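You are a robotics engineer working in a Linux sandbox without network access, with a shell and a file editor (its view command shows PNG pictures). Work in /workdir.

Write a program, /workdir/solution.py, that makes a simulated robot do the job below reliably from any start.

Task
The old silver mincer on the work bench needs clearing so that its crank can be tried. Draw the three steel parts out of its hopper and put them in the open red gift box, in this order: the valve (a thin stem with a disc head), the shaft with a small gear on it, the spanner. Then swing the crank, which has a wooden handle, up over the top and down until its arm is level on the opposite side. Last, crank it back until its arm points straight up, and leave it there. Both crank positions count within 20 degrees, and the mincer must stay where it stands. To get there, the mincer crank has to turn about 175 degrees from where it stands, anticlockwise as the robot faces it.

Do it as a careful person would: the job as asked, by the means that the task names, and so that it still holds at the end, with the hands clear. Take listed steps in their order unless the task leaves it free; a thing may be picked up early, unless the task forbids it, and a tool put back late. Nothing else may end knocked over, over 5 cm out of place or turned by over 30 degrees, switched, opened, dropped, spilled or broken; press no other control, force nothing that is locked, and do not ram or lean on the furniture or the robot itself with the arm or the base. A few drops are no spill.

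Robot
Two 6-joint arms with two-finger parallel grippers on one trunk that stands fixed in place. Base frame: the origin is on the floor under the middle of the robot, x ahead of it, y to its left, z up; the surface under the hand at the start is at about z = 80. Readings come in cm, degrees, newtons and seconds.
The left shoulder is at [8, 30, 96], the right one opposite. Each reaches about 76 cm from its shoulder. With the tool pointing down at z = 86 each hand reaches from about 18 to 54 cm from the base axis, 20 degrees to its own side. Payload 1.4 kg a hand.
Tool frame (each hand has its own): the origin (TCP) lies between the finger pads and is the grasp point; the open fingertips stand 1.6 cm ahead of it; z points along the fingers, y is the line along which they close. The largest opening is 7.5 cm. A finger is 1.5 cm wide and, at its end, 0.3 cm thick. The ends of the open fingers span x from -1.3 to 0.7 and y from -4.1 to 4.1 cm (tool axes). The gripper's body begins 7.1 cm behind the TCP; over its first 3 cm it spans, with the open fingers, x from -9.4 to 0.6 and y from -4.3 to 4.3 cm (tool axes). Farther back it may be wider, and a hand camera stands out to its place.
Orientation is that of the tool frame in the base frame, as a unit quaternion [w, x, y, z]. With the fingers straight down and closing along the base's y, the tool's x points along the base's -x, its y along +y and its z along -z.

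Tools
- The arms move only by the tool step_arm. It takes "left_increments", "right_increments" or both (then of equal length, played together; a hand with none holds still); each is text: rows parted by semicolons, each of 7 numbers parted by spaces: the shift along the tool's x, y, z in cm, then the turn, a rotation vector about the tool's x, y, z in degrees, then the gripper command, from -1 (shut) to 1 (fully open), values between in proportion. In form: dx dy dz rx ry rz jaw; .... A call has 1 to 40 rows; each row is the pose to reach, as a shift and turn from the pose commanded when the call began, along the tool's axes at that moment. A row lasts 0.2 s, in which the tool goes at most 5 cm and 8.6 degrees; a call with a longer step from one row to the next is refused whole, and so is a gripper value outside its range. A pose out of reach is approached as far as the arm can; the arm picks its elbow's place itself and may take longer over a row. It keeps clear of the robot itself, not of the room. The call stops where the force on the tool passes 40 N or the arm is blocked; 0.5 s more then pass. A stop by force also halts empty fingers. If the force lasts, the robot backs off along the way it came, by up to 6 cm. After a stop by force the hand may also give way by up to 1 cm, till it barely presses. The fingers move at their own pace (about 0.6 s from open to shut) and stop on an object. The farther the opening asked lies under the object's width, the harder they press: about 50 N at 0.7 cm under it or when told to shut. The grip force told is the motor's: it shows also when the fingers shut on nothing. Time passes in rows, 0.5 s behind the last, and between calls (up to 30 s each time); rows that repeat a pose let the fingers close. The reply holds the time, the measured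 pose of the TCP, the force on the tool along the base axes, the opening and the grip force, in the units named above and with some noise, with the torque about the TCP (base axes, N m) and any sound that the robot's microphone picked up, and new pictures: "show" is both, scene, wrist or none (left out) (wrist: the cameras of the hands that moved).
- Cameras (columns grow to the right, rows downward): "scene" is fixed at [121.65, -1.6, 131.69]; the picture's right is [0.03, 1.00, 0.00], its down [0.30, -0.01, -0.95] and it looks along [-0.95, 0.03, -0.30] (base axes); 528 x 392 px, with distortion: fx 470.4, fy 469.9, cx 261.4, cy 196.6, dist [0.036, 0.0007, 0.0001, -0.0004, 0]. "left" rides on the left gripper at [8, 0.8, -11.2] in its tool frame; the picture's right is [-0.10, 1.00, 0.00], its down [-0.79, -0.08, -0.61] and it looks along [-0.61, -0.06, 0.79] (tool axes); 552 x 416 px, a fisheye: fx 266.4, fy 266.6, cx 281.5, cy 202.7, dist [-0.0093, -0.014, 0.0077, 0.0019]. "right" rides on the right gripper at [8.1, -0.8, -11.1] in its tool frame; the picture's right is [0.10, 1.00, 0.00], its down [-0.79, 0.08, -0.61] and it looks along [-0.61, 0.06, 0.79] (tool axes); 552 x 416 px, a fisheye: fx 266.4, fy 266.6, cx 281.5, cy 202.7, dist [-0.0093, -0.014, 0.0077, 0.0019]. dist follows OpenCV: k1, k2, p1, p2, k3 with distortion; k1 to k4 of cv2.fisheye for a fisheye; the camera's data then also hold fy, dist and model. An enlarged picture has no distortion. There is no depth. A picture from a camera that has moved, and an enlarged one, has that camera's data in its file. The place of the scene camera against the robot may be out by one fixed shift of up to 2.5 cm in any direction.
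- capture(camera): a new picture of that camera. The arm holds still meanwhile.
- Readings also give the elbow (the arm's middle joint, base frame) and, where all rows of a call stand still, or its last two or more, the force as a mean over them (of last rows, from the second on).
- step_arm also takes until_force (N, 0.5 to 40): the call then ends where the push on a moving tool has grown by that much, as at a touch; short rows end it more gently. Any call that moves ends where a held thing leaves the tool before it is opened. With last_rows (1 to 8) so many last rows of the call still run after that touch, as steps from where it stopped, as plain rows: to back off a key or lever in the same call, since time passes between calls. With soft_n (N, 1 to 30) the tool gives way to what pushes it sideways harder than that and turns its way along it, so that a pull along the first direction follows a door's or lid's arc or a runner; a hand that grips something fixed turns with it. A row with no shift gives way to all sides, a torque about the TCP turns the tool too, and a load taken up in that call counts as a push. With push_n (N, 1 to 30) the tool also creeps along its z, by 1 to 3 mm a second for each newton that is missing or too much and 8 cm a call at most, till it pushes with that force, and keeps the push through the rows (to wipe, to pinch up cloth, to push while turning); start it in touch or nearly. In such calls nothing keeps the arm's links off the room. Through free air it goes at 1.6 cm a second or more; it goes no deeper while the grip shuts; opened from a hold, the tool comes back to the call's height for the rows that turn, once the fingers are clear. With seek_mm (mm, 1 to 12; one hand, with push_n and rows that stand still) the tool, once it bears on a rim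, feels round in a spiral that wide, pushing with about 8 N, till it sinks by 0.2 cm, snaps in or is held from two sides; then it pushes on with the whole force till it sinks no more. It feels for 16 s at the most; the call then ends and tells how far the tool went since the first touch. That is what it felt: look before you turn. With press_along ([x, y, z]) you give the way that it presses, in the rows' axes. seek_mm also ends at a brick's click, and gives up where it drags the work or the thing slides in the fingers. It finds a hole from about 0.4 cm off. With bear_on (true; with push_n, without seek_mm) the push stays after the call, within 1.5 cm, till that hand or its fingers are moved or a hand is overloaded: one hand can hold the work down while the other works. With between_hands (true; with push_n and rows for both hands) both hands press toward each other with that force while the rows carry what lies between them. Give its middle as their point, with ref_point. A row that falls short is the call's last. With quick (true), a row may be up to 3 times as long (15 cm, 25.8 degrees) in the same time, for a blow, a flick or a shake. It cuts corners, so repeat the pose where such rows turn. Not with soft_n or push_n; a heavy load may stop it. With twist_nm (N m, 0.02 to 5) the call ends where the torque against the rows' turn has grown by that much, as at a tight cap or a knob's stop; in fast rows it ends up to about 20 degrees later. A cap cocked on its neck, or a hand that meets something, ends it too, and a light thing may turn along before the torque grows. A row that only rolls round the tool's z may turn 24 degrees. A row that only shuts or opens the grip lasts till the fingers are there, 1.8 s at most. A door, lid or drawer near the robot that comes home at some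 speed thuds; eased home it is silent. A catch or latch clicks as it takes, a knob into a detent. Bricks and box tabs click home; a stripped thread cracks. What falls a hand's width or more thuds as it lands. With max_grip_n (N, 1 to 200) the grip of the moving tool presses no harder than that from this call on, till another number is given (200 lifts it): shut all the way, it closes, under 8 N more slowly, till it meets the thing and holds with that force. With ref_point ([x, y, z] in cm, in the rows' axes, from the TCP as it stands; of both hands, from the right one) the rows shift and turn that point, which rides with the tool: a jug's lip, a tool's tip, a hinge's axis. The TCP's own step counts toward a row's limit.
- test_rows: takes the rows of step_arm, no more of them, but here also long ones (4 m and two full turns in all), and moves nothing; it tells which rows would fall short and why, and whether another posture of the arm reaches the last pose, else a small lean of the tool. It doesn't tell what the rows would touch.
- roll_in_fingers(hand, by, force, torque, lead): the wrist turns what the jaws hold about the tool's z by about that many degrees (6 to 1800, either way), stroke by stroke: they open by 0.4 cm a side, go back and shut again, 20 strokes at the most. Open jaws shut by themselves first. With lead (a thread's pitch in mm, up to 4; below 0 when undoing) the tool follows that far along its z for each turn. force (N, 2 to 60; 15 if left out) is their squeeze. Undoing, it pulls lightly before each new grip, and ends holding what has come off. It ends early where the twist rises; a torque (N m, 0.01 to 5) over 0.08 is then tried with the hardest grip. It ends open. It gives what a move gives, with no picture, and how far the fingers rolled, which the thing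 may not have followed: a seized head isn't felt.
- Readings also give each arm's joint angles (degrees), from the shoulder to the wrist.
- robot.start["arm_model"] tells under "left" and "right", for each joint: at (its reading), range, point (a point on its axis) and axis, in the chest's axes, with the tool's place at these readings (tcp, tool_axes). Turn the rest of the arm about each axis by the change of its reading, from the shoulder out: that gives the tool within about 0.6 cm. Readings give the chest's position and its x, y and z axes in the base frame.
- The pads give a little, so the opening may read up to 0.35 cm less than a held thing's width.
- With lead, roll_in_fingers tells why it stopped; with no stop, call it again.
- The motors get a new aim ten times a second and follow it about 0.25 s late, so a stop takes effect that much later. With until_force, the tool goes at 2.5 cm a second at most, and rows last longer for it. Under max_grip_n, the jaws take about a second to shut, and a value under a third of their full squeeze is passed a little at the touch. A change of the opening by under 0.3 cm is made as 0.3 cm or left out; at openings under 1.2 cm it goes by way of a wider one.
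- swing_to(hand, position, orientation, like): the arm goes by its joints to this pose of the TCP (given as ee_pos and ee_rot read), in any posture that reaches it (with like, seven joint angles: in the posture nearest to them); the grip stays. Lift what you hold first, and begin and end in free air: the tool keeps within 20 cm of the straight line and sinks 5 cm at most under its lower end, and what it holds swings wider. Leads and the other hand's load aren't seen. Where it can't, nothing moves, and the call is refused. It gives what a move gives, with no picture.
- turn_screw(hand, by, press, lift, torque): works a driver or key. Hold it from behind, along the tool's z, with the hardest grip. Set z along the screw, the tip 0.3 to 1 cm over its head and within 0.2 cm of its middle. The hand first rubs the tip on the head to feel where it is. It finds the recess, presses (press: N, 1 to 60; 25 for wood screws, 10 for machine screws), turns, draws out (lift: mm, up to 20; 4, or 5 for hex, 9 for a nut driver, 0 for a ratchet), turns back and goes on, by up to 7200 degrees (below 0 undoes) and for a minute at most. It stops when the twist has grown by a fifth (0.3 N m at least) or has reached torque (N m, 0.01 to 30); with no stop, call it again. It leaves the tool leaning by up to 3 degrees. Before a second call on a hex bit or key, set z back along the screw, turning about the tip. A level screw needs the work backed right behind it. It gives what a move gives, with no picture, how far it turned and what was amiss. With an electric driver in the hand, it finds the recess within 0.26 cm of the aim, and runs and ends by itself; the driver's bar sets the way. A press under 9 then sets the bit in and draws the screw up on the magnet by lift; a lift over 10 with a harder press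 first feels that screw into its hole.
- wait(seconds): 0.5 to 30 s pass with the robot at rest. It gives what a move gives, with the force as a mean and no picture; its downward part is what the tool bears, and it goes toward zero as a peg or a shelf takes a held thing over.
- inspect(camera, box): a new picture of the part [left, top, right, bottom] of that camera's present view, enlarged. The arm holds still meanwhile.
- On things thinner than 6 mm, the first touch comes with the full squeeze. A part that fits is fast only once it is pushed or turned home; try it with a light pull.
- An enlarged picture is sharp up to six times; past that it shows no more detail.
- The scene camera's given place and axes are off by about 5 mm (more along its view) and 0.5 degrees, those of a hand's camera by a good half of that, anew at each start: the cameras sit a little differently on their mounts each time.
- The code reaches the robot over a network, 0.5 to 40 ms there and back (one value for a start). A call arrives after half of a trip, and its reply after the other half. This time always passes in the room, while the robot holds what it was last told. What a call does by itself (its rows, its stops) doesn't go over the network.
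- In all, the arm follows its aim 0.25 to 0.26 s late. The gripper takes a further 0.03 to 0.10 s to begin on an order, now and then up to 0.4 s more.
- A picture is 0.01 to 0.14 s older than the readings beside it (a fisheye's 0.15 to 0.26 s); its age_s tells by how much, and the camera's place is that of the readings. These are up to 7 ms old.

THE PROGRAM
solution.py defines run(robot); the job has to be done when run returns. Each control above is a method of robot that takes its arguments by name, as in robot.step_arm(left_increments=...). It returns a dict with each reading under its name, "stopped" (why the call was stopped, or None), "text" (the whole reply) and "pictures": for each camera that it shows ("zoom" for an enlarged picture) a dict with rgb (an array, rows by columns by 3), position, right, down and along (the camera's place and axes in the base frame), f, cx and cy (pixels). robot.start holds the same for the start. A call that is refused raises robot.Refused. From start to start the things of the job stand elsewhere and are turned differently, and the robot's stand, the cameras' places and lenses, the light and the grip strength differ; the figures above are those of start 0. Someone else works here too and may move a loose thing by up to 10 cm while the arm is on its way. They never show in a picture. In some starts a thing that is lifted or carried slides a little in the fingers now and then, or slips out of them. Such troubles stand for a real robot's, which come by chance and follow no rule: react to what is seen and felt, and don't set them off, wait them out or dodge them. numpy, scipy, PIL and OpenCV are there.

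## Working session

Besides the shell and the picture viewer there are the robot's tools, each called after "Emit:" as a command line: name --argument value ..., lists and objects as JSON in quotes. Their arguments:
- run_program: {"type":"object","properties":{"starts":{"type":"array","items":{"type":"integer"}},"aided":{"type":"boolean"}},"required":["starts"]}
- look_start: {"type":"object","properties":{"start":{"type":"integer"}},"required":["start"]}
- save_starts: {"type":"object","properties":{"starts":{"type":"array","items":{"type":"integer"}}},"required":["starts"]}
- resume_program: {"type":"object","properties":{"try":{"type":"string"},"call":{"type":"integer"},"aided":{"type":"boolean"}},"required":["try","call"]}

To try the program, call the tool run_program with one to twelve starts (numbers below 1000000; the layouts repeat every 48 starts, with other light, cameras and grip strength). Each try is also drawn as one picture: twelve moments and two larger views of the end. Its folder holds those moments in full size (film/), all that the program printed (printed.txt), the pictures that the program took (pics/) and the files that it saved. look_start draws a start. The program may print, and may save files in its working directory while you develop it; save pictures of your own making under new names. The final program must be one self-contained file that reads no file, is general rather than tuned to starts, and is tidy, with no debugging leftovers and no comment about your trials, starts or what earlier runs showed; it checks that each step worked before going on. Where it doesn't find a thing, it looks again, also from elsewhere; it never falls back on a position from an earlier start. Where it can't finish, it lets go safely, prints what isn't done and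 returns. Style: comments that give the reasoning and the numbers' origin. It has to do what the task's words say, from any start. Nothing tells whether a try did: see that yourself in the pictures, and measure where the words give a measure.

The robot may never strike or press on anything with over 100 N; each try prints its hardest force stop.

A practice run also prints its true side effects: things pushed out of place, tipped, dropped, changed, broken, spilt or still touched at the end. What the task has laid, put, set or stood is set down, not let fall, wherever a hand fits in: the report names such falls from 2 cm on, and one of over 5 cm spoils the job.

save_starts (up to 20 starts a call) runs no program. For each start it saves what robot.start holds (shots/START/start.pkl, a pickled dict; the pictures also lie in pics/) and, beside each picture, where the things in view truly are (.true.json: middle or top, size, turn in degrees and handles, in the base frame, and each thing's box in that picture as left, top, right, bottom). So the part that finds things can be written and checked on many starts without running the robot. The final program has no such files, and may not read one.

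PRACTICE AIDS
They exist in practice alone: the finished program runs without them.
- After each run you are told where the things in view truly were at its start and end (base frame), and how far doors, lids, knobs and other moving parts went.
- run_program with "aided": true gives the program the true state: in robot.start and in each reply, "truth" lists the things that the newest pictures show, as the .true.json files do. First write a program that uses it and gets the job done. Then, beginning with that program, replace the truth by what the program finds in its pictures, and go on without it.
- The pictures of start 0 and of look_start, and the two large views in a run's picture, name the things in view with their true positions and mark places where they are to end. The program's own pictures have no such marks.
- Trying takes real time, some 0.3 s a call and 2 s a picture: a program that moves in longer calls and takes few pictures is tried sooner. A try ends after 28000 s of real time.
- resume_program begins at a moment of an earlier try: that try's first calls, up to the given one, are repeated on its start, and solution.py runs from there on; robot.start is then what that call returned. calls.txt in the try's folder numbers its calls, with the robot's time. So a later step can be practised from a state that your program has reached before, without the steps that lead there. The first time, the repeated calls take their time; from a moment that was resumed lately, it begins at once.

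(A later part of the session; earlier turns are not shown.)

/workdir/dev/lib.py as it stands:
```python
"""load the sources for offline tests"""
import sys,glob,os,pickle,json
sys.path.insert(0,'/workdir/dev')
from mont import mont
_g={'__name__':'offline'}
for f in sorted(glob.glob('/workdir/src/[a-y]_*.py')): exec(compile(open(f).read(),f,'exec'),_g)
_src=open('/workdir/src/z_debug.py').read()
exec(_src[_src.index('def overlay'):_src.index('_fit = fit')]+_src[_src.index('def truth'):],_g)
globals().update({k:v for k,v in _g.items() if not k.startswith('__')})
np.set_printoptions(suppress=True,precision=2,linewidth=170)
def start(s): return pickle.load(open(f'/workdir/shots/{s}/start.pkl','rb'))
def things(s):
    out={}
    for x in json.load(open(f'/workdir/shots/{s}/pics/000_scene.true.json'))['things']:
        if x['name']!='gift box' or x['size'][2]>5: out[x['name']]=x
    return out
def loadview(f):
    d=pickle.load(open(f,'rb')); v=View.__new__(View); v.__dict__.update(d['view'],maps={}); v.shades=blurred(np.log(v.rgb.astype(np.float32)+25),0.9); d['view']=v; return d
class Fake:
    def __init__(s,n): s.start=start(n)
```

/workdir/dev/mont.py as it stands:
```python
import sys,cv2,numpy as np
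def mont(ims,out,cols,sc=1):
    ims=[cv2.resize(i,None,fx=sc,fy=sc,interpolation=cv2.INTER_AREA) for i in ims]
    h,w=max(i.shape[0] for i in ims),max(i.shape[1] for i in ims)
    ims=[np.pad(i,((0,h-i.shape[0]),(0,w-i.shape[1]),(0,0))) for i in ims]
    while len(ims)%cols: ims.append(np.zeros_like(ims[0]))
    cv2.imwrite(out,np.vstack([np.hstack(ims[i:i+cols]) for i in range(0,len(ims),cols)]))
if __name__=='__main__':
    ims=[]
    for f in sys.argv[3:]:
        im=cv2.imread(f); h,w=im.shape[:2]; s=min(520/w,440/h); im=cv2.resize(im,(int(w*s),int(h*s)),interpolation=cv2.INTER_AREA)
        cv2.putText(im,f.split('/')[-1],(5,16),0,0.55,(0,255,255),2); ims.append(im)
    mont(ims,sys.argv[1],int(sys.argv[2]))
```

```bash
cd /workdir/dev; python - <<'E'
from lib import *
ims=[]
for r,ns in (('042_start35',(234,238,242)),):
  for n in ns:
    d=loadview(f'../runs/{r}/v{n:03d}.pkl'); v=d['view']; print(d['who'],v.rgb.shape,v.focal,{k:x['centre'] for k,x in d['truth'].items()})
    ims.append(v.rgb[::-1,::-1,::-1].copy())
mont(ims,'/tmp/m.png',3,1)
E
```

```text
search_part (552, 552, 3) [411.4 411.4] {'engine valve': [49.8, -22.6, 81.4], 'pinion shaft': [54.1, 0.7, 81.1], 'old spanner': [72.0, 10.2, 97.5]}
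search_part (552, 552, 3) [464.5 464.5] {'engine valve': [49.8, -22.6, 81.4], 'pinion shaft': [54.1, 0.7, 81.1], 'old spanner': [72.0, 10.2, 97.5]}
search_part (552, 552, 3) [421.3 421.3] {'engine valve': [49.8, -22.6, 81.4], 'pinion shaft': [54.1, 0.7, 81.1], 'old spanner': [72.0, 10.2, 97.5]}
```

View /tmp/m.png

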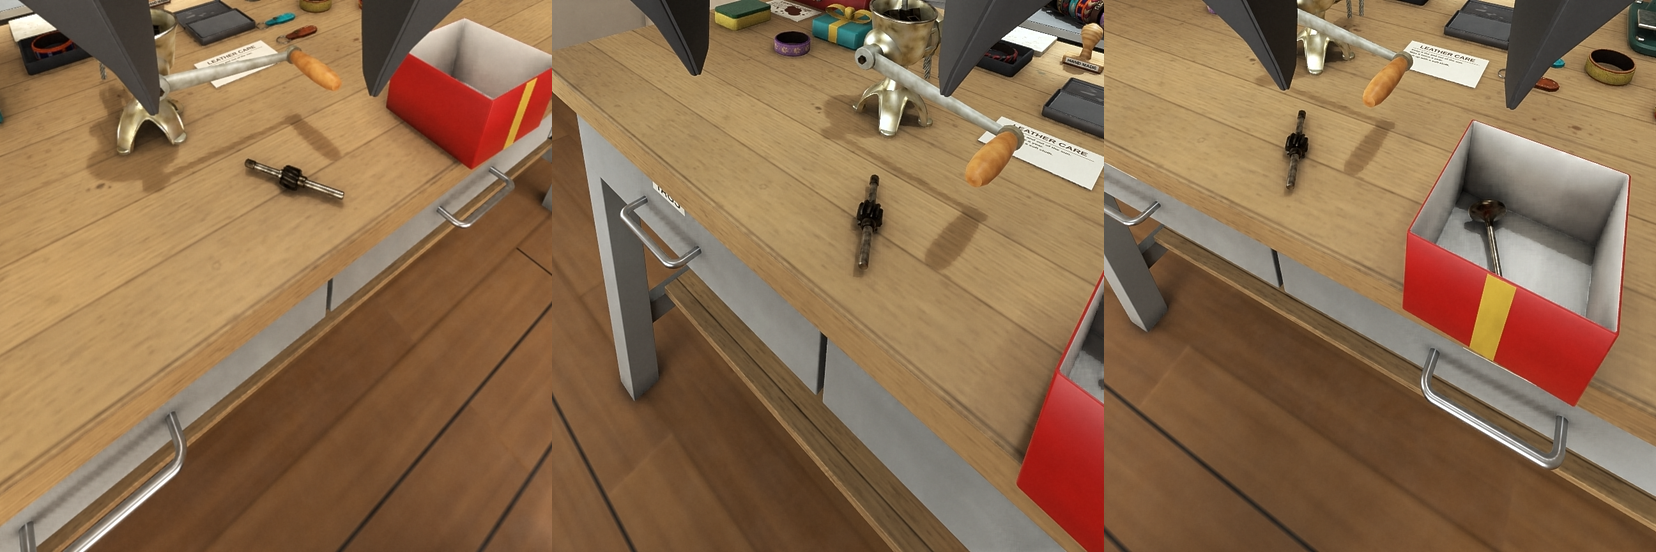

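```bash
cd /workdir; ls; ls src dev; wc -l src/*.py; ls tries | tail -30
```

```text
dev
pics
runs
shots
solution.py
src
src_016
src_039
start0
dev:
arm.py
ba.py
bad.pkl
base.py
build.sh
c1.py
e1.py
e2.py
e3.py
e4.py
e5.py
e6.py
final.sh
fs.py
grid.py
h1.py
h2.py
handerr.pkl
k1.py
lib.py
m.png
m1.png
m2.png
mc.py
mc2.py
mc3.py
mc4.py
mk.sh
model.py
model2.py
mont.py
n1.py
n1.txt
none.pkl
par.pkl
r1.py
r9.py
rect.py
scenes0.png
scenes1.png
scenes2.png
shift.pkl
show.py
sm.py
solution_011.py
solution_030.py
solution_033.py
solution_039.py
t1.py
t2.py
t3.py
t4.py
t5.py
t6.py
t7.py
t8.py
tri.py
u1.py
u10.py
u11.py
u12.py
u2.py
u3.py
u4.py
u5.py
u6.py
u7.py
u8.py
u9.py
vis.py
x_draw.py
x_head.py
x_move.py
x_slip.py
x_slip2.py
x_slip3.py

src:
a_geometry.py
b_vision.py
c_things.py
d_arms.py
e_plan.py
f_scene.py
g_job.py
z_debug.py
   167 src/a_geometry.py
   209 src/b_vision.py
   118 src/c_things.py
   291 src/d_arms.py
   252 src/e_plan.py
   333 src/f_scene.py
   432 src/g_job.py
    83 src/z_debug.py
  1885 totalls: cannot access 'tries': No such file or directory
```

```bash
cd /workdir; cat src/a_geometry.py src/b_vision.py
```

```text
"""Clears a mincer's hopper into a gift box, then swings its crank over to level and back to upright.

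The arms are soft and their readings are off by more than a part is thick, so everything is steered by the hand
cameras. Outlines of known shapes are fitted to the pictures (View, fit); each fit tells where a thing stands and
how far an arm is from its readings (Belief, Arm). Ways into the box and grasps of fallen parts are planned from
those shapes (Laying, roomiest). Scene holds the ways to look for things, and Job the steps, each with its check.
"""

from functools import partial
from itertools import product

import cv2
import numpy as np
from numpy.linalg import inv, norm
from scipy.spatial import ConvexHull
from scipy.spatial.transform import Rotation

# ------------------------------------------------------------------ geometry
# Lengths are in cm and angles in degrees; a pose is a 4 x 4 matrix.

X, Y, Z = np.eye(3)


def unit(v):
    return v / (norm(v, axis=-1, keepdims=True) + 1e-12)


def rot(axis, degrees):
    return Rotation.from_rotvec(unit(axis) * np.radians(degrees)).as_matrix()


def turn_of(R):
    """The rotation vector of R, in degrees."""
    return np.degrees(Rotation.from_matrix(R).as_rotvec())


def pose(position=(0, 0, 0), R=np.eye(3)):
    T = np.eye(4)
    T[:3, :3], T[:3, 3] = R, position
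    return T


def apply(T, points):
    return np.asarray(points, float) @ T[:3, :3].T + T[:3, 3]


def shifted(T, by):
    return pose(by) @ T


def backed(T, distance):
    """The tool pose T, drawn back along its fingers."""
    return T @ pose([0, 0, -distance])


def nudged(T, d, centre):
    """T turned by the rotation vector d[3:] (radians) about centre and shifted by d[:3]."""
    R = Rotation.from_rotvec(d[3:]).as_matrix()
    return pose(centre + d[:3] - R @ centre, R) @ T


def nudge_between(A, B, centre):
    """The nudge about centre that takes A to B."""
    E = B @ inv(A)
    return np.r_[apply(E, centre) - centre, np.radians(turn_of(E[:3, :3]))]


def spread(shift, turn, centre, pivot=None, axes=np.eye(3)):
    """Covariance of a nudge about centre, from standard deviations along and about axes through pivot."""
    lever = np.zeros(3) if pivot is None else centre - pivot
    A = np.block([[axes, np.cross(axes.T, lever).T], [np.zeros((3, 3)), axes]])
    return A @ np.diag(np.r_[shift * np.ones(3), np.radians(turn) * np.ones(3)] ** 2) @ A.T


def line(A, B, step, turn=6.0):
    """Poses on the straight way from A to B, without A."""
    by = turn_of(A[:3, :3].T @ B[:3, :3])
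    shift = B[:3, 3] - A[:3, 3]
    n = int(max(1, np.ceil(norm(shift) / step), np.ceil(norm(by) / turn)))
    return [pose(A[:3, 3] + shift * k / n, A[:3, :3] @ rot(by, norm(by) * k / n)) for k in range(1, n + 1)]


def pointing(heading, tilt, roll=0):
    """Tool axes with the fingers tilted up from straight down (90 is level) toward a heading."""
    return rot(Z, heading) @ rot(Y, -tilt) @ np.diag([-1.0, 1.0, -1.0]) @ rot(Z, roll)


def bearing(start, end):
    """The heading from one point to another."""
    return np.degrees(np.arctan2(end[1] - start[1], end[0] - start[0]))


def lathe(profile, sides=12):
    """Corners of a body of revolution about z, from (z, radius) pairs."""
    angles = np.arange(sides) * 2 * np.pi / sides
    grow = 2 / (1 + np.cos(np.pi / sides))  # so that the polygon is as wide as the circle on average
    return np.array([[grow * r * np.cos(a), grow * r * np.sin(a), z] for z, r in profile for a in angles])


def plate(outline, thickness):
    """Corners of a plate in the yz plane, from (z, y) pairs."""
    return np.array([[x, y, z] for z, y in outline for x in (-thickness / 2, thickness / 2)])


def block(low, high):
    return np.array([[x, y, z] for x in (low[0], high[0]) for y in (low[1], high[1]) for z in (low[2], high[2])])


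def placed(T, pieces):
    return [apply(T, piece) for piece in pieces]


class Shape:
    """A union of convex pieces, each given by its corners. Below the height cut, its outline isn't the thing's."""

    def __init__(self, pieces, cut=-np.inf):
        self.pieces, self.cut = pieces, cut
        self.corners = np.vstack(pieces)
        self.faces, edges = [], []
        for corners in pieces:
            hull = ConvexHull(corners)
            planes = hull.equations
            self.faces.append(planes[np.unique(planes.round(4), axis=0, return_index=True)[1]])
            for i, (triangle, neighbours) in enumerate(zip(hull.simplices, hull.neighbors)):
                for k, j in enumerate(neighbours):
                    if j > i and planes[i, :3] @ planes[j, :3] < 0.99999:
                        a, b = np.delete(triangle, k)
                        edges.append([corners[a], corners[b], planes[i, :3], planes[j, :3]])
        self.edges = np.array(edges)  # two ends and the normals of the two faces

    def first_hit(self, eye, rays):
        """How far each ray from eye goes until it meets the shape."""
        nearest = np.full(len(rays), np.inf)
        for planes in self.faces:
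            slope = rays @ planes[:, :3].T
            t = -(planes[:, :3] @ eye + planes[:, 3]) / np.where(np.abs(slope) < 1e-9, 1e-9, slope)
            enter, leave = np.where(slope < 0, t, 0).max(1), np.where(slope >= 0, t, np.inf).min(1)
            nearest = np.where(enter < leave, np.minimum(nearest, enter), nearest)
        return nearest

    def distance(self, points):
        """A lower bound of each point's distance from the shape, negative inside."""
        return np.min([(points @ planes[:, :3].T + planes[:, 3]).max(-1) for planes in self.faces], axis=0)

    def wire(self, step):
        """Points along all edges, about step apart."""
        points = np.vstack([np.linspace(a, b, 2 + int(norm(b - a) / step)) for a, b, _, _ in self.edges])
        return points[np.unique((2 * points / step).round(), axis=0, return_index=True)[1]]

    def outline(self, eye, step):
        """Points on the pieces' outlines as seen from eye, step radians apart, and their directions."""
        a, b, n1, n2 = self.edges.transpose(1, 0, 2)
        rim = ((eye - a) * n1).sum(1) * ((eye - a) * n2).sum(1) < 0
        a, b, outward = a[rim], b[rim], (n1 + n2)[rim]
        lengths = norm(unit(b - eye) - unit(a - eye), axis=1)
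        ends = np.cumsum(lengths)
        at = np.arange(step / 2, ends[-1], step)
        i = np.searchsorted(ends, at)
        points = b[i] + (a - b)[i] * ((ends[i] - at) / lengths[i])[:, None]
        along = unit((b - a)[i])
        aside = unit(np.cross(along, points - eye))
        aside *= np.sign((aside * outward[i]).sum(1))[:, None]
        # An outline shows only where the eye sees past it, which also drops the seams between pieces.
        free = self.first_hit(eye, unit(points + 0.05 * aside - eye)) > norm(points - eye, axis=1) + 0.4
        return points[free], along[free]


# -------------------------------------------------------------------- vision
# Bare steel takes the colour of whatever it mirrors, so things are found by their outlines: a shape's
# outline is laid over the picture's edges and moved until the two agree.

BINS = 12  # edge directions, 15 degrees apart


class View:
    """A picture with its camera; correction moves the camera from where it is read to where it is."""

    def __init__(self, picture, correction=np.eye(4)):
        axes = np.array([picture["right"], picture["down"], picture["along"]], float).T
        self.pose = correction @ pose(picture["position"], Rotation.from_matrix(axes).as_matrix())
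        self.rgb = picture["rgb"]
        self.shades = blurred(np.log(self.rgb.astype(np.float32) + 25), 0.9)  # steps in these don't depend on the light
        self.focal = np.array([picture["f"], picture.get("fy", picture["f"])])
        self.centre = np.array([picture["cx"], picture["cy"]])
        self.fisheye = picture.get("model") == "fisheye"
        terms = picture.get("dist", [0, 0])[:4 if self.fisheye else 2]
        self.distortion = np.r_[terms[::-1], 1]  # a polynomial in the squared radius
        self.maps = {}

    @property
    def eye(self):
        return self.pose[:3, 3]

    def project(self, points):
        local = (points - self.eye) @ self.pose[:3, :3]
        off, depth = norm(local[..., :2], axis=-1, keepdims=True) + 1e-9, local[..., 2:]
        r = np.arctan2(off, depth) if self.fisheye else off / np.maximum(depth, 0.01)
        r = r * np.polyval(self.distortion, np.minimum(r * r, 2))
        return self.centre + self.focal * local[..., :2] / off * r

    def rays(self, pixels):
        flat = (np.asarray(pixels, float) - self.centre) / self.focal
        r = off = norm(flat, axis=-1, keepdims=True) + 1e-9
        for _ in range(6):
            r = off / np.polyval(self.distortion, r * r)
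        angle = r if self.fisheye else np.arctan(r)
        return np.concatenate([flat / off * np.sin(angle), np.cos(angle)], -1) @ self.pose[:3, :3].T

    def on_level(self, pixels, height):
        """Where the pixels' rays meet a level plane; rays that don't go down end far away."""
        rays = self.rays(pixels)
        return self.eye + rays * (height - self.eye[2]) / np.minimum(rays[..., 2:], -1e-3)

    def shows(self, pixels):
        return ((pixels > 2) & (pixels < np.array(self.rgb.shape[1::-1]) - 3)).all(-1)

    def read(self, image, pixels, *layer):
        """The image's values at the pixels, zero outside."""
        column, row = np.moveaxis(np.rint(pixels).astype(int), -1, 0)
        height, width = self.rgb.shape[:2]
        return image[(*layer, row.clip(0, height - 1), column.clip(0, width - 1))] * self.shows(pixels)

    def thin_edges(self):
        """Edge strength from 0 to 1 for each direction, whatever the light and the grain."""
        grey = self.shades.mean(2, keepdims=True)
        image = grey + 2 * (self.shades - grey)  # colour steps count double, as shadows make none
        gx, gy = cv2.Sobel(image, -1, 1, 0) / 8, cv2.Sobel(image, -1, 0, 1) / 8
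        xx, yy, xy = (blurred(term.mean(2), 0.6) for term in (gx * gx, gy * gy, gx * gy))
        slope, angle = np.sqrt(np.hypot(xx - yy, 2 * xy)), np.arctan2(2 * xy, xx - yy) / 2
        rows, columns = np.indices(slope.shape, dtype=np.float32)
        before, after = (cv2.remap(slope, columns + k * np.cos(angle), rows + k * np.sin(angle), cv2.INTER_LINEAR)
                         for k in (-1, 1))
        grain = max(0.008, 2 * np.median(slope))
        strength = slope ** 2 / (slope ** 2 + grain ** 2 + 0.5 * blurred(slope ** 2, 4))
        strength *= (slope >= before) & (slope > after)
        return np.float32([strength * np.maximum(np.cos(2 * (angle - k * np.pi / BINS)), 0) ** 4
                           for k in range(BINS)])

    def edges(self, blur=0.7):
        """The edges, widened by blur pixels. Wide ones lose their local mean, so that clutter earns nothing."""
        if not self.maps:
            self.maps[0] = self.thin_edges()
        if blur not in self.maps:
            layers = [np.minimum(blurred(layer, blur) * blur * np.sqrt(2 * np.pi), 1) for layer in self.maps[0]]
            if blur > 1:
                layers = [layer - 0.7 * blurred(layer, 4 * blur) for layer in layers]
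            self.maps[blur] = np.float32(layers)
        return self.maps[blur]

    def clear_of(self, points, screens):
        """Which points no screen, a (shape, pose) pair, hides."""
        clear = np.ones(len(points), bool)
        for shape, T in screens:
            eye, local = apply(inv(T), self.eye), apply(inv(T), points)
            clear &= shape.first_hit(eye, unit(local - eye)) > norm(local - eye, axis=1)
        return clear

    def open_pixels(self, screens):
        """A mask of the pixels that show none of the screens, nor their outlines."""
        rows, columns = np.indices(self.rgb.shape[:2])[:, 2::4, 2::4]
        clear = self.clear_of(self.eye + 1000 * self.rays(np.stack([columns, rows], -1).reshape(-1, 2)), screens)
        mask = cv2.erode(np.uint8(clear.reshape(rows.shape)), np.ones((3, 3)))
        return cv2.resize(mask, self.rgb.shape[1::-1], interpolation=cv2.INTER_NEAREST)


def blurred(image, sigma):
    return cv2.GaussianBlur(image, (0, 0), sigma)


class Match:
    """A shape's outline in a view, at the pose guess nudged by d about centre."""

    def __init__(self, view, shape, guess, centre, screens, d):
        self.view, self.shape, self.guess, self.centre, self.screens, self.d = view, shape, guess, centre, screens, d
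        self.points = self.along = self.covariance = self.quality = self.score = self.count = None

    @property
    def pose(self):
        return nudged(self.guess, self.d, self.centre)

    def sample(self, spacing):
        T = self.pose
        points, along = self.shape.outline(apply(inv(T), self.view.eye), spacing / self.view.focal[0])
        clear = self.view.clear_of(apply(T, points), self.screens) & (points[:, 2] > self.shape.cut)
        self.points, self.along = points[clear], along[clear]

    def trace(self):
        """The outline's points in the room and in the picture, their normals and those normals' bins."""
        T = self.pose
        points = apply(T, self.points)
        pixels = self.view.project(points)
        normals = unit(self.view.project(apply(T, self.points + 0.01 * self.along)) - pixels)[:, ::-1] * [1, -1]
        bins = np.rint(np.arctan2(normals[:, 1], normals[:, 0]) / np.pi * BINS).astype(int) % BINS
        return points, pixels, normals, bins

    def across(self, steps):
        """The edge strength on short lines across the outline."""
        _, pixels, normals, bins = self.trace()
        return self.view.read(self.view.edges(), pixels[:, None] + steps[:, None] * normals[:, None], bins[:, None])

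    def refine(self, prior, reaches):
        """Gauss-Newton steps that draw each point to the edges within some pixels' reach of it."""
        self.sample(4)
        for reach in reaches:
            points, pixels, normals, _ = self.trace()
            slide = np.stack([((self.view.project(points + 0.01 * axis) - pixels) * normals).sum(1) / 0.01
                              for axis in np.eye(3)], 1)
            J = np.hstack([slide, np.cross(points - self.centre - self.d[:3], slide)])
            step = 0.5 if reach < 2 else 1
            steps = np.arange(-np.ceil(3 * reach), np.ceil(3 * reach) + 0.1, step)
            pull = self.across(steps) ** 2 * np.exp(-steps ** 2 / (2 * reach ** 2)) * step
            total = pull.sum(1)
            weighted = J.T * total / (total + 0.15) / (4 + reach ** 2)  # a clear edge is good to 2 px
            self.covariance = inv(weighted @ J + prior)
            # The window shortens every offset by about a quarter, which the 1.3 makes up for.
            self.d = self.d + self.covariance @ (1.3 * weighted @ (pull @ steps / (total + 1e-9)) - prior @ self.d)
        found = self.across(np.array([-1.0, 0, 1])).max(1).sum()
        self.count = self.view.shows(self.trace()[1]).sum()
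        self.quality = found / max(self.count, 1)
        self.score = found - 0.15 * self.count - self.d @ prior @ self.d / 2  # clutter alone gives 0.15 a point

    def distinctness(self):
        """How well a steel part stands out: its edges' strength times the square of its contrast, for the worse of
        its wide and its slim stretch. Wood grain has edges but no contrast, and a rim has no wide stretch."""
        points, pixels, normals, _ = self.trace()
        aside = 0.13 * self.view.focal[0] / norm(points - self.view.eye, axis=1, keepdims=True) * normals  # 1.3 mm
        shades, colours = np.moveaxis(self.view.shades, 2, 0), np.arange(3)[:, None]
        step = np.abs(self.view.read(shades, pixels + aside, colours) - self.view.read(shades, pixels - aside, colours))
        contrast = np.minimum(step.max(0) / 0.4, 1) * self.view.shows(pixels + aside) * self.view.shows(pixels - aside)
        edges, wide = self.across(np.array([-1.0, 0, 1])).max(1), norm(self.points[:, :2], axis=1) > 0.7
        return min(edges[on].mean() * contrast[on].mean() ** 2 if on.sum() > 12 else 0 for on in (wide, ~wide))


def fit(view, shape, guess, centre, doubt, screens=(), draws=4000, finalists=8):
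    """The best Match near guess; doubt is the covariance of the nudge about centre."""
    prior, blur = inv(doubt), 4 if view.focal[0] < 500 else 7
    rough = Match(view, shape, guess, centre, screens, np.zeros(6))
    rough.sample(7)
    points, _, _, bins = rough.trace()
    rng = np.random.default_rng(0)  # some draws go far afield, in case the guess is worse than it is thought to be
    nudges = rng.multivariate_normal(np.zeros(6), doubt, draws) * rng.uniform(0.8, 2, (draws, 1))
    scores = np.concatenate([
        view.read(view.edges(blur), view.project(points + d[..., :3] + np.cross(d[..., 3:], points - centre)),
                  bins).sum(1) for d in np.array_split(nudges[:, None], 1 + draws // 500)])
    scores -= ((nudges @ prior) * nudges).sum(1) / 2
    spots, chosen = view.project(centre + nudges[:, :3]), []
    for i in np.argsort(-scores)[:400]:  # no more than four finalists to a spot, so that rivals get their turn
        if len(chosen) < finalists and sum(norm(spots[i] - spots[j]) < 2 * blur for j in chosen) < 4:
            chosen.append(i)
    matches = [Match(view, shape, guess, centre, screens, nudges[i]) for i in chosen]
    for match in matches:
        match.refine(prior, [blur] * 3 + [0.7 * blur] * 3)
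        match.refine(prior, [2.5, 2.5, 2, 2, 1.5, 1.5, 1.2, 1.2])
    return max(matches, key=lambda match: match.score)


def likeliest(view, shape, poses, screens, count=10):
    """Of very many poses of a slender shape, each seen about along its x, those that agree best with the edges.
    Their ends lie 1.5 cm apart at least."""
    points, along = shape.outline(-100 * X, 0.005)
    edges = view.edges(3) * view.open_pixels(screens)
    scores = []
    for T in np.array_split(poses, 1 + len(poses) // 1000):
        turned = T[:, :3, :3].transpose(0, 2, 1)
        at = points @ turned + T[:, None, :3, 3]
        pixels = view.project(at)
        way = view.project(at + 0.01 * along @ turned) - pixels
        bins = np.rint(np.arctan2(way[..., 1], way[..., 0]) / np.pi * BINS + BINS / 2).astype(int) % BINS
        scores.extend(view.read(edges, pixels, bins).sum(1))
    ends, chosen = np.array([[0, 0, 5, 1], [0, 0, -5, 1]]).T, []
    for T in poses[np.argsort(scores)[::-1][:1000]]:
        if len(chosen) < count and all(norm((T - other) @ ends, axis=0).max() > 1.5 for other in chosen):
            chosen.append(T)
    return chosen
```

```bash
cd /workdir; cat src/c_things.py
```

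```text
# -------------------------------------------------------------------- things
# All sizes were measured in enlarged pictures of the things, to about 0.5 mm.

BENCH = 80.0  # height of the bench's top


class Part:
    """A steel part. Its z runs from its middle to the head that stands out of the hopper, its x away
    from the robot through the spanner's flat side."""

    def __init__(self, name, pieces, middle, lean, socket, head, waist, tail_width, rest):
        self.name, self.shape = name, Shape(pieces)
        # The sockets stand in a row that is turned 25 degrees to the mincer, and lean along that row.
        self.seat = pose(middle, rot(Z, -25) @ rot(X, -lean))
        self.bare = [np.maximum(piece, [-np.inf, -np.inf, socket]) for piece in pieces]  # above the socket's mouth
        self.head_at, self.head_width = head  # where the left hand holds it, and how wide it is there
        self.waist_at, self.waist_width = waist  # the same for the right hand
        self.tail_width = tail_width
        self.rests_at, self.slope = rest  # lying on something level: its middle's height, and its slope

    def lying_width(self, at):
        """Its width as seen from above, where a finger covers it about a place on its z."""
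        points = self.shape.wire(0.5)
        return 2 * points[np.abs(points[:, 2] - at) < 1.5, 1].max()


def spanner_pieces():
    jaw = [(3.33, 0.6), (3.33, 1.17), (4.2, 1.12), (4.9, 0.82), (4.9, 0.6)]
    handle, neck = [(-4.9, 0.44), (1.54, 0.44)], [(1.54, 0.44), (2.69, 1.12), (3.33, 1.17)]
    mirrored = [[(z, -y) for z, y in outline] for outline in (handle, neck, jaw)]
    return [plate(outline, 0.4) for outline in (handle + mirrored[0], neck + mirrored[1], jaw, mirrored[2])]


# The spanner stands close before the valve's stem, so the valve is taken by the rim of its disc: the pads
# begin 0.6 cm below the grasp point, which leaves 0.55 cm both to the rim and to the spanner's jaw.
VALVE = Part("valve", [lathe([(-5.4, 0.27), (3.7, 0.27)]), lathe([(3.7, 0.27), (4.4, 0.45)]),
                       lathe([(4.4, 0.45), (4.87, 0.79)]), lathe([(4.87, 0.79), (5.1, 1.7), (5.4, 1.7)], 20)],
             middle=(8.1, 0.2, 7.1), lean=27, socket=-2.9,
             head=(5.05, 3.4), waist=(0.0, 0.54), tail_width=0.54, rest=(1.0, 7.8))
SHAFT = Part("shaft", [lathe([(-5.65, 0.42), (-1.65, 0.42)]), lathe([(-1.65, 0.6), (1.3, 0.6)]),
                       lathe([(-0.71, 1.18), (1.03, 1.18)], 16), lathe([(1.3, 0.36), (4.56, 0.36)]),
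                       lathe([(4.56, 0.44), (5.65, 0.44)])],
             middle=(4.6, -3.3, 7.3), lean=-14.6, socket=-2.9,
             head=(3.4, 0.8), waist=(-0.3, 2.36), tail_width=0.84, rest=(1.15, 0))
SPANNER = Part("spanner", spanner_pieces(),
               middle=(6.85, 0.15, 6.8), lean=9, socket=-2.3,
               head=(3.3, 2.34), waist=(-0.7, 0.4), tail_width=0.4, rest=(0.2, 0))
PARTS = [VALVE, SHAFT, SPANNER]

# The mincer's frame lies at the crank's pivot, with x along the crank's axis, away from the robot.
PIVOT_HEIGHT = 10.7
HOPPER_TOP = np.array([6.0, -1.0, 6.0])  # the middle of the hopper's mouth and of the parts in it
ALONG_X = pose(R=rot(Y, 90))

# The hopper's oval, slightly tilted mouth, and its throat at the barrel: each a frame and two half axes.
MOUTH = pose([5.84, -0.42, 4.71], rot(Y, -4.1) @ rot(X, -1.6) @ rot(Z, -28.6)), (3.7, 4.81)
THROAT = pose([5.74, -0.54, 1.0], rot(Z, -28.6)), (2.94, 3.9)


def in_oval(oval, angles, inset, shares=1):
    """Points at these angles, at shares of the way out to an oval that is drawn in by inset."""
    frame, (a, b) = oval
    return apply(frame, (shares * np.array([(a - inset) * np.cos(angles), (b - inset) * np.sin(angles), 0 * angles])).T)


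def hopper_pieces():
    """The hopper's wall in 24 staves."""
    angles = np.linspace(0, 2 * np.pi, 25)
    rings = np.stack([in_oval(oval, angles, wall) for oval in (MOUTH, THROAT) for wall in (0, 0.3)], 1)
    return [rings[i:i + 2].reshape(-1, 3) for i in range(24)]


BODY = hopper_pieces() + placed(ALONG_X, [lathe(profile, 16) for profile in (
    [(-0.72, 1.39), (0.47, 1.39)], [(0.5, 1.06), (1.45, 1.06)],  # hub and neck
    [(1.45, 1.68), (2.2, 2.32), (3.5, 2.89), (10.5, 2.9)], [(10.55, 3.41), (13.15, 3.41)])])  # barrel and ring
# The four-legged foot and the strands at the outlet are only kept clear of, so rough hulls will do.
FOOT = [lathe([(-PIVOT_HEIGHT, 5.5), (-2.5, 2)]) + 6.3 * X, block((13, -3.5, -PIVOT_HEIGHT), (20.5, 3.5, 3))]

# The crank's angle counts from level on the robot's right, up over the top (90) to level on its left (180).
CRANK_RADIUS = 17.28
CRANK_AT_REST = 5.7
HANDLE_TIP = -9.17
HANDLE_WIDTH = 2.34
CRANK_MIDDLE = np.array([-3.0, -12, 0])
CRANK = placed(pose([0, -CRANK_RADIUS, 0]) @ ALONG_X, [
    lathe([(HANDLE_TIP, 0.7), (-8, 1.09), (-6.5, 1.17), (-5, 1.17), (-3, 1.01), (-1.42, 0.81)], 16),
    lathe([(-1.42, 1.14), (-0.64, 1.14)], 16)]) + [
    np.vstack([block((-0.29, 0, -1.03), (0.11, 0, 1.03)),
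               block((-1.17, -CRANK_RADIUS, -0.49), (-0.77, -CRANK_RADIUS, 0.49))])]


def crank_turn(angle):
    return pose(R=rot(X, -angle))


# The gift box's frame lies on the bench under its middle.
BOX_HALF, BOX_WALL, BOX_HEIGHT, BOX_FLOOR = 6.55, 0.25, 9.7, 0.7
BOX = Shape([block((BOX_HALF - BOX_WALL, -BOX_HALF, 0), (BOX_HALF, BOX_HALF, BOX_HEIGHT)) @ rot(Z, turn).T
             for turn in (0, 90, 180, 270)])

# A finger is a wedge with one flat side at x = 0.58; its sections are (z, x of the slanting side, thickness).
FINGER = [(1.4, -0.53, 0.27), (0.5, -1.34, 0.37), (-1.5, -2.95, 0.76), (-4.2, -5.2, 1.9),
          (-4.8, -9.4, 2.7), (-6.3, -9.4, 2.7)]
PALM = [block((-9.4, -4.3, -9), (0.6, 4.3, -6.3)), lathe([(-17, 3), (-9, 3)], 8) - 4.41 * X]
CAMERA = [block((-1.5, -1.3, -12.8), (8, 1.3, -11.8)), block((7.2, -2, -14.1), (10.6, 2, -10.7))]


def finger_pieces(opening, sections=FINGER, margin=0.0):
    rings = [block((x - margin, opening / 2 - margin, z + margin), (0.58 + margin, opening / 2 + t + margin, z))
             for z, x, t in sections]
    return [np.vstack(pair) * [1, side, 1] for side in (1, -1) for pair in zip(rings, rings[1:])]


def fingertips(opening, held=(), length=5.0):
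    """The last cm of the fingers, whose outline is plain, with the pieces that they hold."""
    return Shape([*finger_pieces(opening), *held], cut=FINGER[0][0] - length)
```

```bash
cd /workdir; cat src/d_arms.py
```

```text
# ---------------------------------------------------------------------- arms
# Links and limits are those of robot.start["arm_model"], the limits drawn in by 2 degrees.

UPPER_ARM, FOREARM, WRIST = 26.39, 25.23, 7.4
WRIST_TO_TCP = np.array([4.41, 0, 16.62])
ZEROS = np.array([0, 90, 13.76, 76.29, 0, 0])  # the joints' readings with the arm stretched out level
LOWEST, HIGHEST = np.array([-148, -88, 2, -88, -88, -118]), np.array([148, 118, 175, 88, 88, 118])
STIFFNESS = np.array([80, 80, 80, 10, 10, 10])  # N m a radian: the force readings against the joints' lag


class Trouble(Exception):
    """A step has gone wrong, or can't be done as things stand."""


def solve_joints(base, T):
    """Joint angles for one or many tool poses, and by how many cm the arm could stretch farther."""
    R = T[..., :3, :3]
    wrist = T[..., :3, 3] - R @ WRIST_TO_TCP - base
    heading = np.arctan2(wrist[..., 1], wrist[..., 0])
    ahead = np.stack([np.cos(heading), np.sin(heading), 0 * heading], -1)
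    x_side, y_side, z_side = ((R[..., k] * np.cross(Z, ahead)).sum(-1) for k in range(3))
    tilt = np.arctan2((R[..., 2] * ahead).sum(-1), -R[..., 2, 2])
    out = np.hypot(wrist[..., 0], wrist[..., 1]) - 2 - WRIST * np.sin(tilt)
    up = wrist[..., 2] + WRIST * np.cos(tilt)
    span = np.hypot(out, up)
    bend = np.arccos(((span ** 2 - UPPER_ARM ** 2 - FOREARM ** 2) / (2 * UPPER_ARM * FOREARM)).clip(-1, 1))
    rise = np.arctan2(up, out) + np.arctan2(FOREARM * np.sin(bend), UPPER_ARM + FOREARM * np.cos(bend))
    angles = [heading, -rise, bend, rise - bend - tilt, np.arcsin(z_side.clip(-1, 1)), np.arctan2(x_side, y_side)]
    return np.degrees(np.stack(angles, -1)) + ZEROS, UPPER_ARM + FOREARM - span


def joint_places(base, joints):
    """Where the elbow and the wrist's two joints are."""
    heading, drop, bend, nod = (joints - ZEROS)[:4]
    slopes = np.radians(np.cumsum([drop, bend, nod + 90]))
    links = np.stack([np.cos(slopes), 0 * slopes, -np.sin(slopes)], 1) * [[UPPER_ARM], [FOREARM], [WRIST]]
    return base + (2 * X + np.cumsum(links, 0)) @ rot(Z, heading).T


def tool_pose(base, joints):
    heading, drop, bend, nod, side, roll = joints - ZEROS
    R = rot(Z, heading) @ rot(Y, drop + bend + nod) @ rot(X, side) @ pointing(0, 0, roll)
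    return pose(joint_places(base, joints)[2] + R @ WRIST_TO_TCP, R)


class Belief:
    """A Kalman filter over everything that the pictures tell about, in named groups of numbers.

    The hands lie up to 2 cm and 6 degrees from their readings. One constant offset for each joint explains
    that to about 0.2 cm and 0.7 degrees; the rest, the play, holds only near one posture. Every sight of a
    known shape tells something about both."""

    PLAY = 0.5  # degrees in each joint

    def __init__(self):
        sizes = {"left": 6, "right": 6, "left play": 6, "right play": 6,  # joint offsets
                 "mincer": 4, "box": 4,  # x, y, z, heading
                 "crank": 1, "part": 6}  # its angle; shift and turn of the part in hand or about to be taken
        ends = np.cumsum(list(sizes.values()))
        self.slots = {name: slice(end - size, end) for (name, size), end in zip(sizes.items(), ends)}
        self.state, self.covariance = np.zeros(ends[-1]), np.zeros((ends[-1], ends[-1]))
        for side in ("left", "right"):
            self.reset(side, 0, [0.7, 2.2, 2.5, 3, 1.8, 3])
            self.reset(side + " play", 0, self.PLAY)

    def __getitem__(self, name):
        return self.state[self.slots[name]]

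    def scale(self, name, factor):
        slot = self.slots[name]
        self.state[slot] *= factor
        self.covariance[slot] *= factor
        self.covariance[:, slot] *= factor

    def loosen(self, name, deviations):
        slot = self.slots[name]
        self.covariance[slot, slot] += np.diag(np.square(deviations) * np.ones(len(self[name])))

    def reset(self, name, values, deviations):
        self.scale(name, 0)
        self.state[self.slots[name]] = values
        self.loosen(name, deviations)

    def travel(self, side, degrees):
        """What was learnt about an arm's play fades over some 40 degrees of its joints' travel."""
        kept = np.exp(-degrees / 40)
        self.scale(side + " play", kept)
        self.loosen(side + " play", self.PLAY * np.sqrt(1 - kept ** 2))

    def standing(self, name):
        return pose(self[name][:3], rot(Z, self[name][3]))

    def stand(self, name, T, height, shift, turn):
        self.reset(name, [*T[:2, 3], height, turn_of(T[:3, :3])[2]], [shift, shift, 0.2, turn])

    def effect(self, place, centre):
        """How each number of the state nudges the pose that the function place gives."""
        before, columns = place(), []
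        for i in range(len(self.state)):
            self.state[i] += 0.01
            columns.append(nudge_between(before, place(), centre) / 0.01)
            self.state[i] -= 0.01
        return np.array(columns).T

    def learn(self, J, doubt, match):
        gain = self.covariance @ J.T @ inv(doubt)
        self.state += gain @ match.d
        self.covariance -= gain @ (doubt - match.covariance) @ gain.T


class Arm:
    """One arm, steered in true poses: its readings corrected by the belief."""

    def __init__(self, robot, side, belief):
        self.robot, self.side, self.belief = robot, side, belief
        self.base = np.array([6, 30 if side == "left" else -30, 96])
        # The place of rest lies before the crank's sweep, and outside the other arm's room.
        self.rest = pose([36, 30 if side == "left" else -42, 108], pointing(-10, 45))
        self.reply = self.reading = self.joints = self.width = None
        self.note(robot.start)
        self.opening, self.laden = 7.5, False
        self.aim = self.joints  # the joint angles last commanded
        self.way = np.zeros(6)  # the direction in which each joint last turned
        self.sag = np.zeros(6)  # how far each joint gives under the load
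        self.lens = View(robot.start["pictures"][side], inv(self.reading))  # the camera in the tool's frame
        self.mount = np.eye(4)
        self.calibrate_camera(robot.start["pictures"][side])

    def note(self, reply):
        w, x, y, z = reply[self.side + "_ee_rot"]
        self.reading = pose(reply[self.side + "_ee_pos"], Rotation.from_quat([x, y, z, w]).as_matrix())
        self.reply, self.joints = reply, solve_joints(self.base, self.reading)[0]
        self.width = reply[self.side + "_width"]

    @property
    def offsets(self):
        return self.belief[self.side] + self.belief[self.side + " play"]

    @property
    def pose(self):
        return tool_pose(self.base, self.joints + self.offsets)

    def slack(self, T):
        """How well poses are in reach, in cm of stretch or 8 degrees to a joint's limit; below 0 they aren't."""
        joints, spare = solve_joints(self.base, np.asarray(T))
        joints = joints - self.offsets
        return np.minimum(spare, np.minimum(joints - LOWEST, HIGHEST - joints).min(-1) / 8)

    @staticmethod
    def friction(joints):
        """By how many degrees each joint stops short of its aim; the shoulder's grows with its load."""
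        drop, bend = np.radians(joints - ZEROS)[1:3]
        out = UPPER_ARM * np.cos(drop) + FOREARM * np.cos(drop + bend)
        return np.array([0.17, max(0.3, 0.019 * out), 0.55, 0.5, 0.33, 0.25])

    def send(self, aims, **options):
        """Commands joint angles row by row. Tells whether all rows were in reach."""
        before, poses, aims = self.joints, [tool_pose(self.base, self.aim)], np.array(aims)
        aims[:, 2] = np.maximum(aims[:, 2], ZEROS[2] + 3)  # the elbow never goes through its straight place
        for aim in aims:
            poses += line(poses[-1], tool_pose(self.base, aim), 4.8, 8.3)  # a row may go 5 cm and 8.6 degrees
        for first in range(0, len(poses) - 1, 40):
            rows = [inv(poses[first]) @ T for T in poses[first + 1:first + 41]]
            text = ";".join(" ".join("%.4f" % value for value in (*T[:3, 3], *turn_of(T[:3, :3]),
                                                                  self.opening / 3.75 - 1)) for T in rows)
            self.note(self.robot.step_arm(**{self.side + "_increments": text}, **options))
            stopped, short = self.reply["stopped"], "out of reach" in self.reply["text"]
            if stopped or short:
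                break
        self.belief.travel(self.side, norm(self.joints - before))
        self.aim = aims[-1]
        if stopped or short:  # the next rows count from where the arm is; a row that fell short keeps its lead
            self.aim, self.way = self.joints + (0 if stopped else (self.aim - self.joints).clip(-3, 3)), np.zeros(6)
        if stopped:
            self.note(self.robot.wait(seconds=1))  # fingers that have lost their part need time to shut
        if self.laden and self.width < 0.1:
            self.laden = False
            raise Trouble("the part has slipped out of the %s hand" % self.side)
        if stopped:
            raise Trouble(stopped)
        return not short

    def follow(self, path):
        """Goes through true poses, each joint led by its friction and sag so that it ends where it should."""
        at = start = self.joints
        lead, aims = self.aim - at, []
        for goal in solve_joints(self.base, np.array(path))[0] - self.offsets:
            turning, far = np.abs(goal - at) > 0.1, np.abs(goal - start) > 2
            way = np.where(turning, np.sign(goal - at), self.way)
            # A joint that goes on a little the same way keeps the lead that it has just proved to need.
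            # One that turns back a little gets less than its friction, as falling short is easier to mend.
            fresh = self.sag + way * self.friction(goal) * np.where(far, 1, 0.7)
            lead = np.where(far | (way != self.way), fresh, lead)
            at, self.way = np.where(turning, goal, at), way
            aims.append(at + lead)
        if not self.send(aims):
            return
        given = self.aim - self.joints - self.way * self.friction(self.joints)
        if norm(self.joints - start) > 10:  # no load here gives 2 degrees: more than that is a miscounted aim
            self.aim = self.aim - given + given.clip(-2, 2)
        self.sag += np.where(self.way * (self.joints - start) > 0.3, 0.5 * (given.clip(-2, 2) - self.sag), 0)

    def pull(self, path, force):
        """Goes through true poses, each joint led so that a hand that is held back pulls with a force along them.
        A plain move pulls askew then, as the arm is twice as stiff sideways as upward, and the wrist nods."""
        goals = solve_joints(self.base, np.array(path))[0] - self.offsets
        along = unit(path[-1][:3, 3] - path[0][:3, 3])
        levers = np.array([tool_pose(self.base, self.joints + self.offsets + turn)[:3, 3] for turn in np.eye(6)])
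        torques = force * np.degrees(levers - self.pose[:3, 3]) @ along / 100
        self.way = np.sign(goals[-1] - goals[0])
        self.send(goals + self.sag + self.way * self.friction(self.joints) + np.degrees(torques / STIFFNESS))

    def way_between(self, start, goal, step):
        """The straight way; where that leaves the reach, the joints' own way, which doesn't."""
        path = line(start, goal, step)
        if self.slack(path).min() > 0:
            return path
        ends = solve_joints(self.base, np.array([start, goal]))[0]
        return [tool_pose(self.base, joints) for joints in np.linspace(*ends, len(path) + 1)[1:]]

    def move(self, goal, step=3.0, within=np.inf):
        """Goes straight to goal, step cm a row, and corrects itself until it is within so many cm."""
        if self.slack(goal) < -0.7:
            raise Trouble("a pose is out of the %s arm's reach" % self.side)
        self.follow(self.way_between(self.pose, goal, step))
        for _ in range(5):
            if norm(self.pose[:3, 3] - goal[:3, 3]) > within:
                self.follow([goal])

    def grip(self, opening, **options):
        self.opening, self.laden = min(opening, 7.5), False
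        self.send([self.aim], **options)

    def shut_on(self, width, force=200):
        """Shuts the fingers. Tells whether they stand at a thing's width; the pads give by up to 0.35 cm."""
        self.grip(0, max_grip_n=force)
        return max(width - 0.6, 0.1) < self.width < width + 0.25

    def way_back(self, T, goal=None):
        """The way from a pose among the things to the place of rest, or to a goal: first back along the fingers."""
        clear = next((backed(T, by) for by in (12, 8, 4) if self.slack(backed(T, by)) > 0.3), T)
        return line(T, clear, 1.5) + self.way_between(clear, self.rest if goal is None else goal, 3)

    def withdraw(self):
        """Lets go of anything but a carried part, and takes the hand to its place of rest."""
        if not self.laden:
            self.grip(self.width + 2)  # no wider while things may stand close by
        if norm(self.pose[:3, 3] - self.rest[:3, 3]) > 3:
            self.follow(self.way_back(self.pose))
        if not self.laden:
            self.grip(7.5)

    def calibrate_camera(self, picture):
        """The camera sits some 3 mm and 0.3 degrees from its given place; the fingertips show where."""
        view = View(picture, inv(self.reading))
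        match = fit(view, fingertips(self.width, length=3.4), np.eye(4), view.eye, spread(0.28, 0.3, view.eye))
        if match.quality > 0.3:
            self.mount = inv(match.pose)

    def look(self, points=None, margin=1.5):
        """A new picture, enlarged to the given points with a margin in cm."""
        if points is None:
            picture = self.robot.capture(camera=self.side)["pictures"][self.side]
        else:
            local = apply(inv(self.pose @ self.mount), points)
            pixels = self.lens.project(local)
            rim = margin * self.lens.focal[0] / norm(local.mean(0) - self.lens.eye)
            size = np.array(self.lens.rgb.shape[1::-1])
            low = (pixels.min(0) - rim).clip(0, size - 60)
            high = (pixels.max(0) + rim).clip(low + 60, size)
            picture = self.robot.inspect(camera=self.side, box=[int(v) for v in (*low, *high)])["pictures"]["zoom"]
        return View(picture, self.pose @ self.mount @ inv(self.reading))

    def screen(self):
        """The hand, as it hides things from a camera."""
        return Shape(finger_pieces(self.width, margin=0.12) + PALM), self.pose

    def sight(self, view, shape, place, centre, screens=(), good=0.3, faults=(0.08, 0.5), **options):
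        """Looks in this hand's view for a shape near the pose that the function place gives, and learns from
        it. Tells whether it was found. centre is a point in the shape's frame, about the middle of what shows."""
        view.pose = self.pose @ self.mount @ self.lens.pose
        centre = apply(place(), centre)
        J = self.belief.effect(place, centre) - self.belief.effect(lambda: self.pose, centre)
        doubt = J @ self.belief.covariance @ J.T + spread(*faults, centre)
        match = fit(view, shape, place(), centre, doubt, [self.screen(), *screens], **options)
        if match.quality < good or match.count < 40:
            return False
        self.belief.learn(J, doubt, match)
        return True
```

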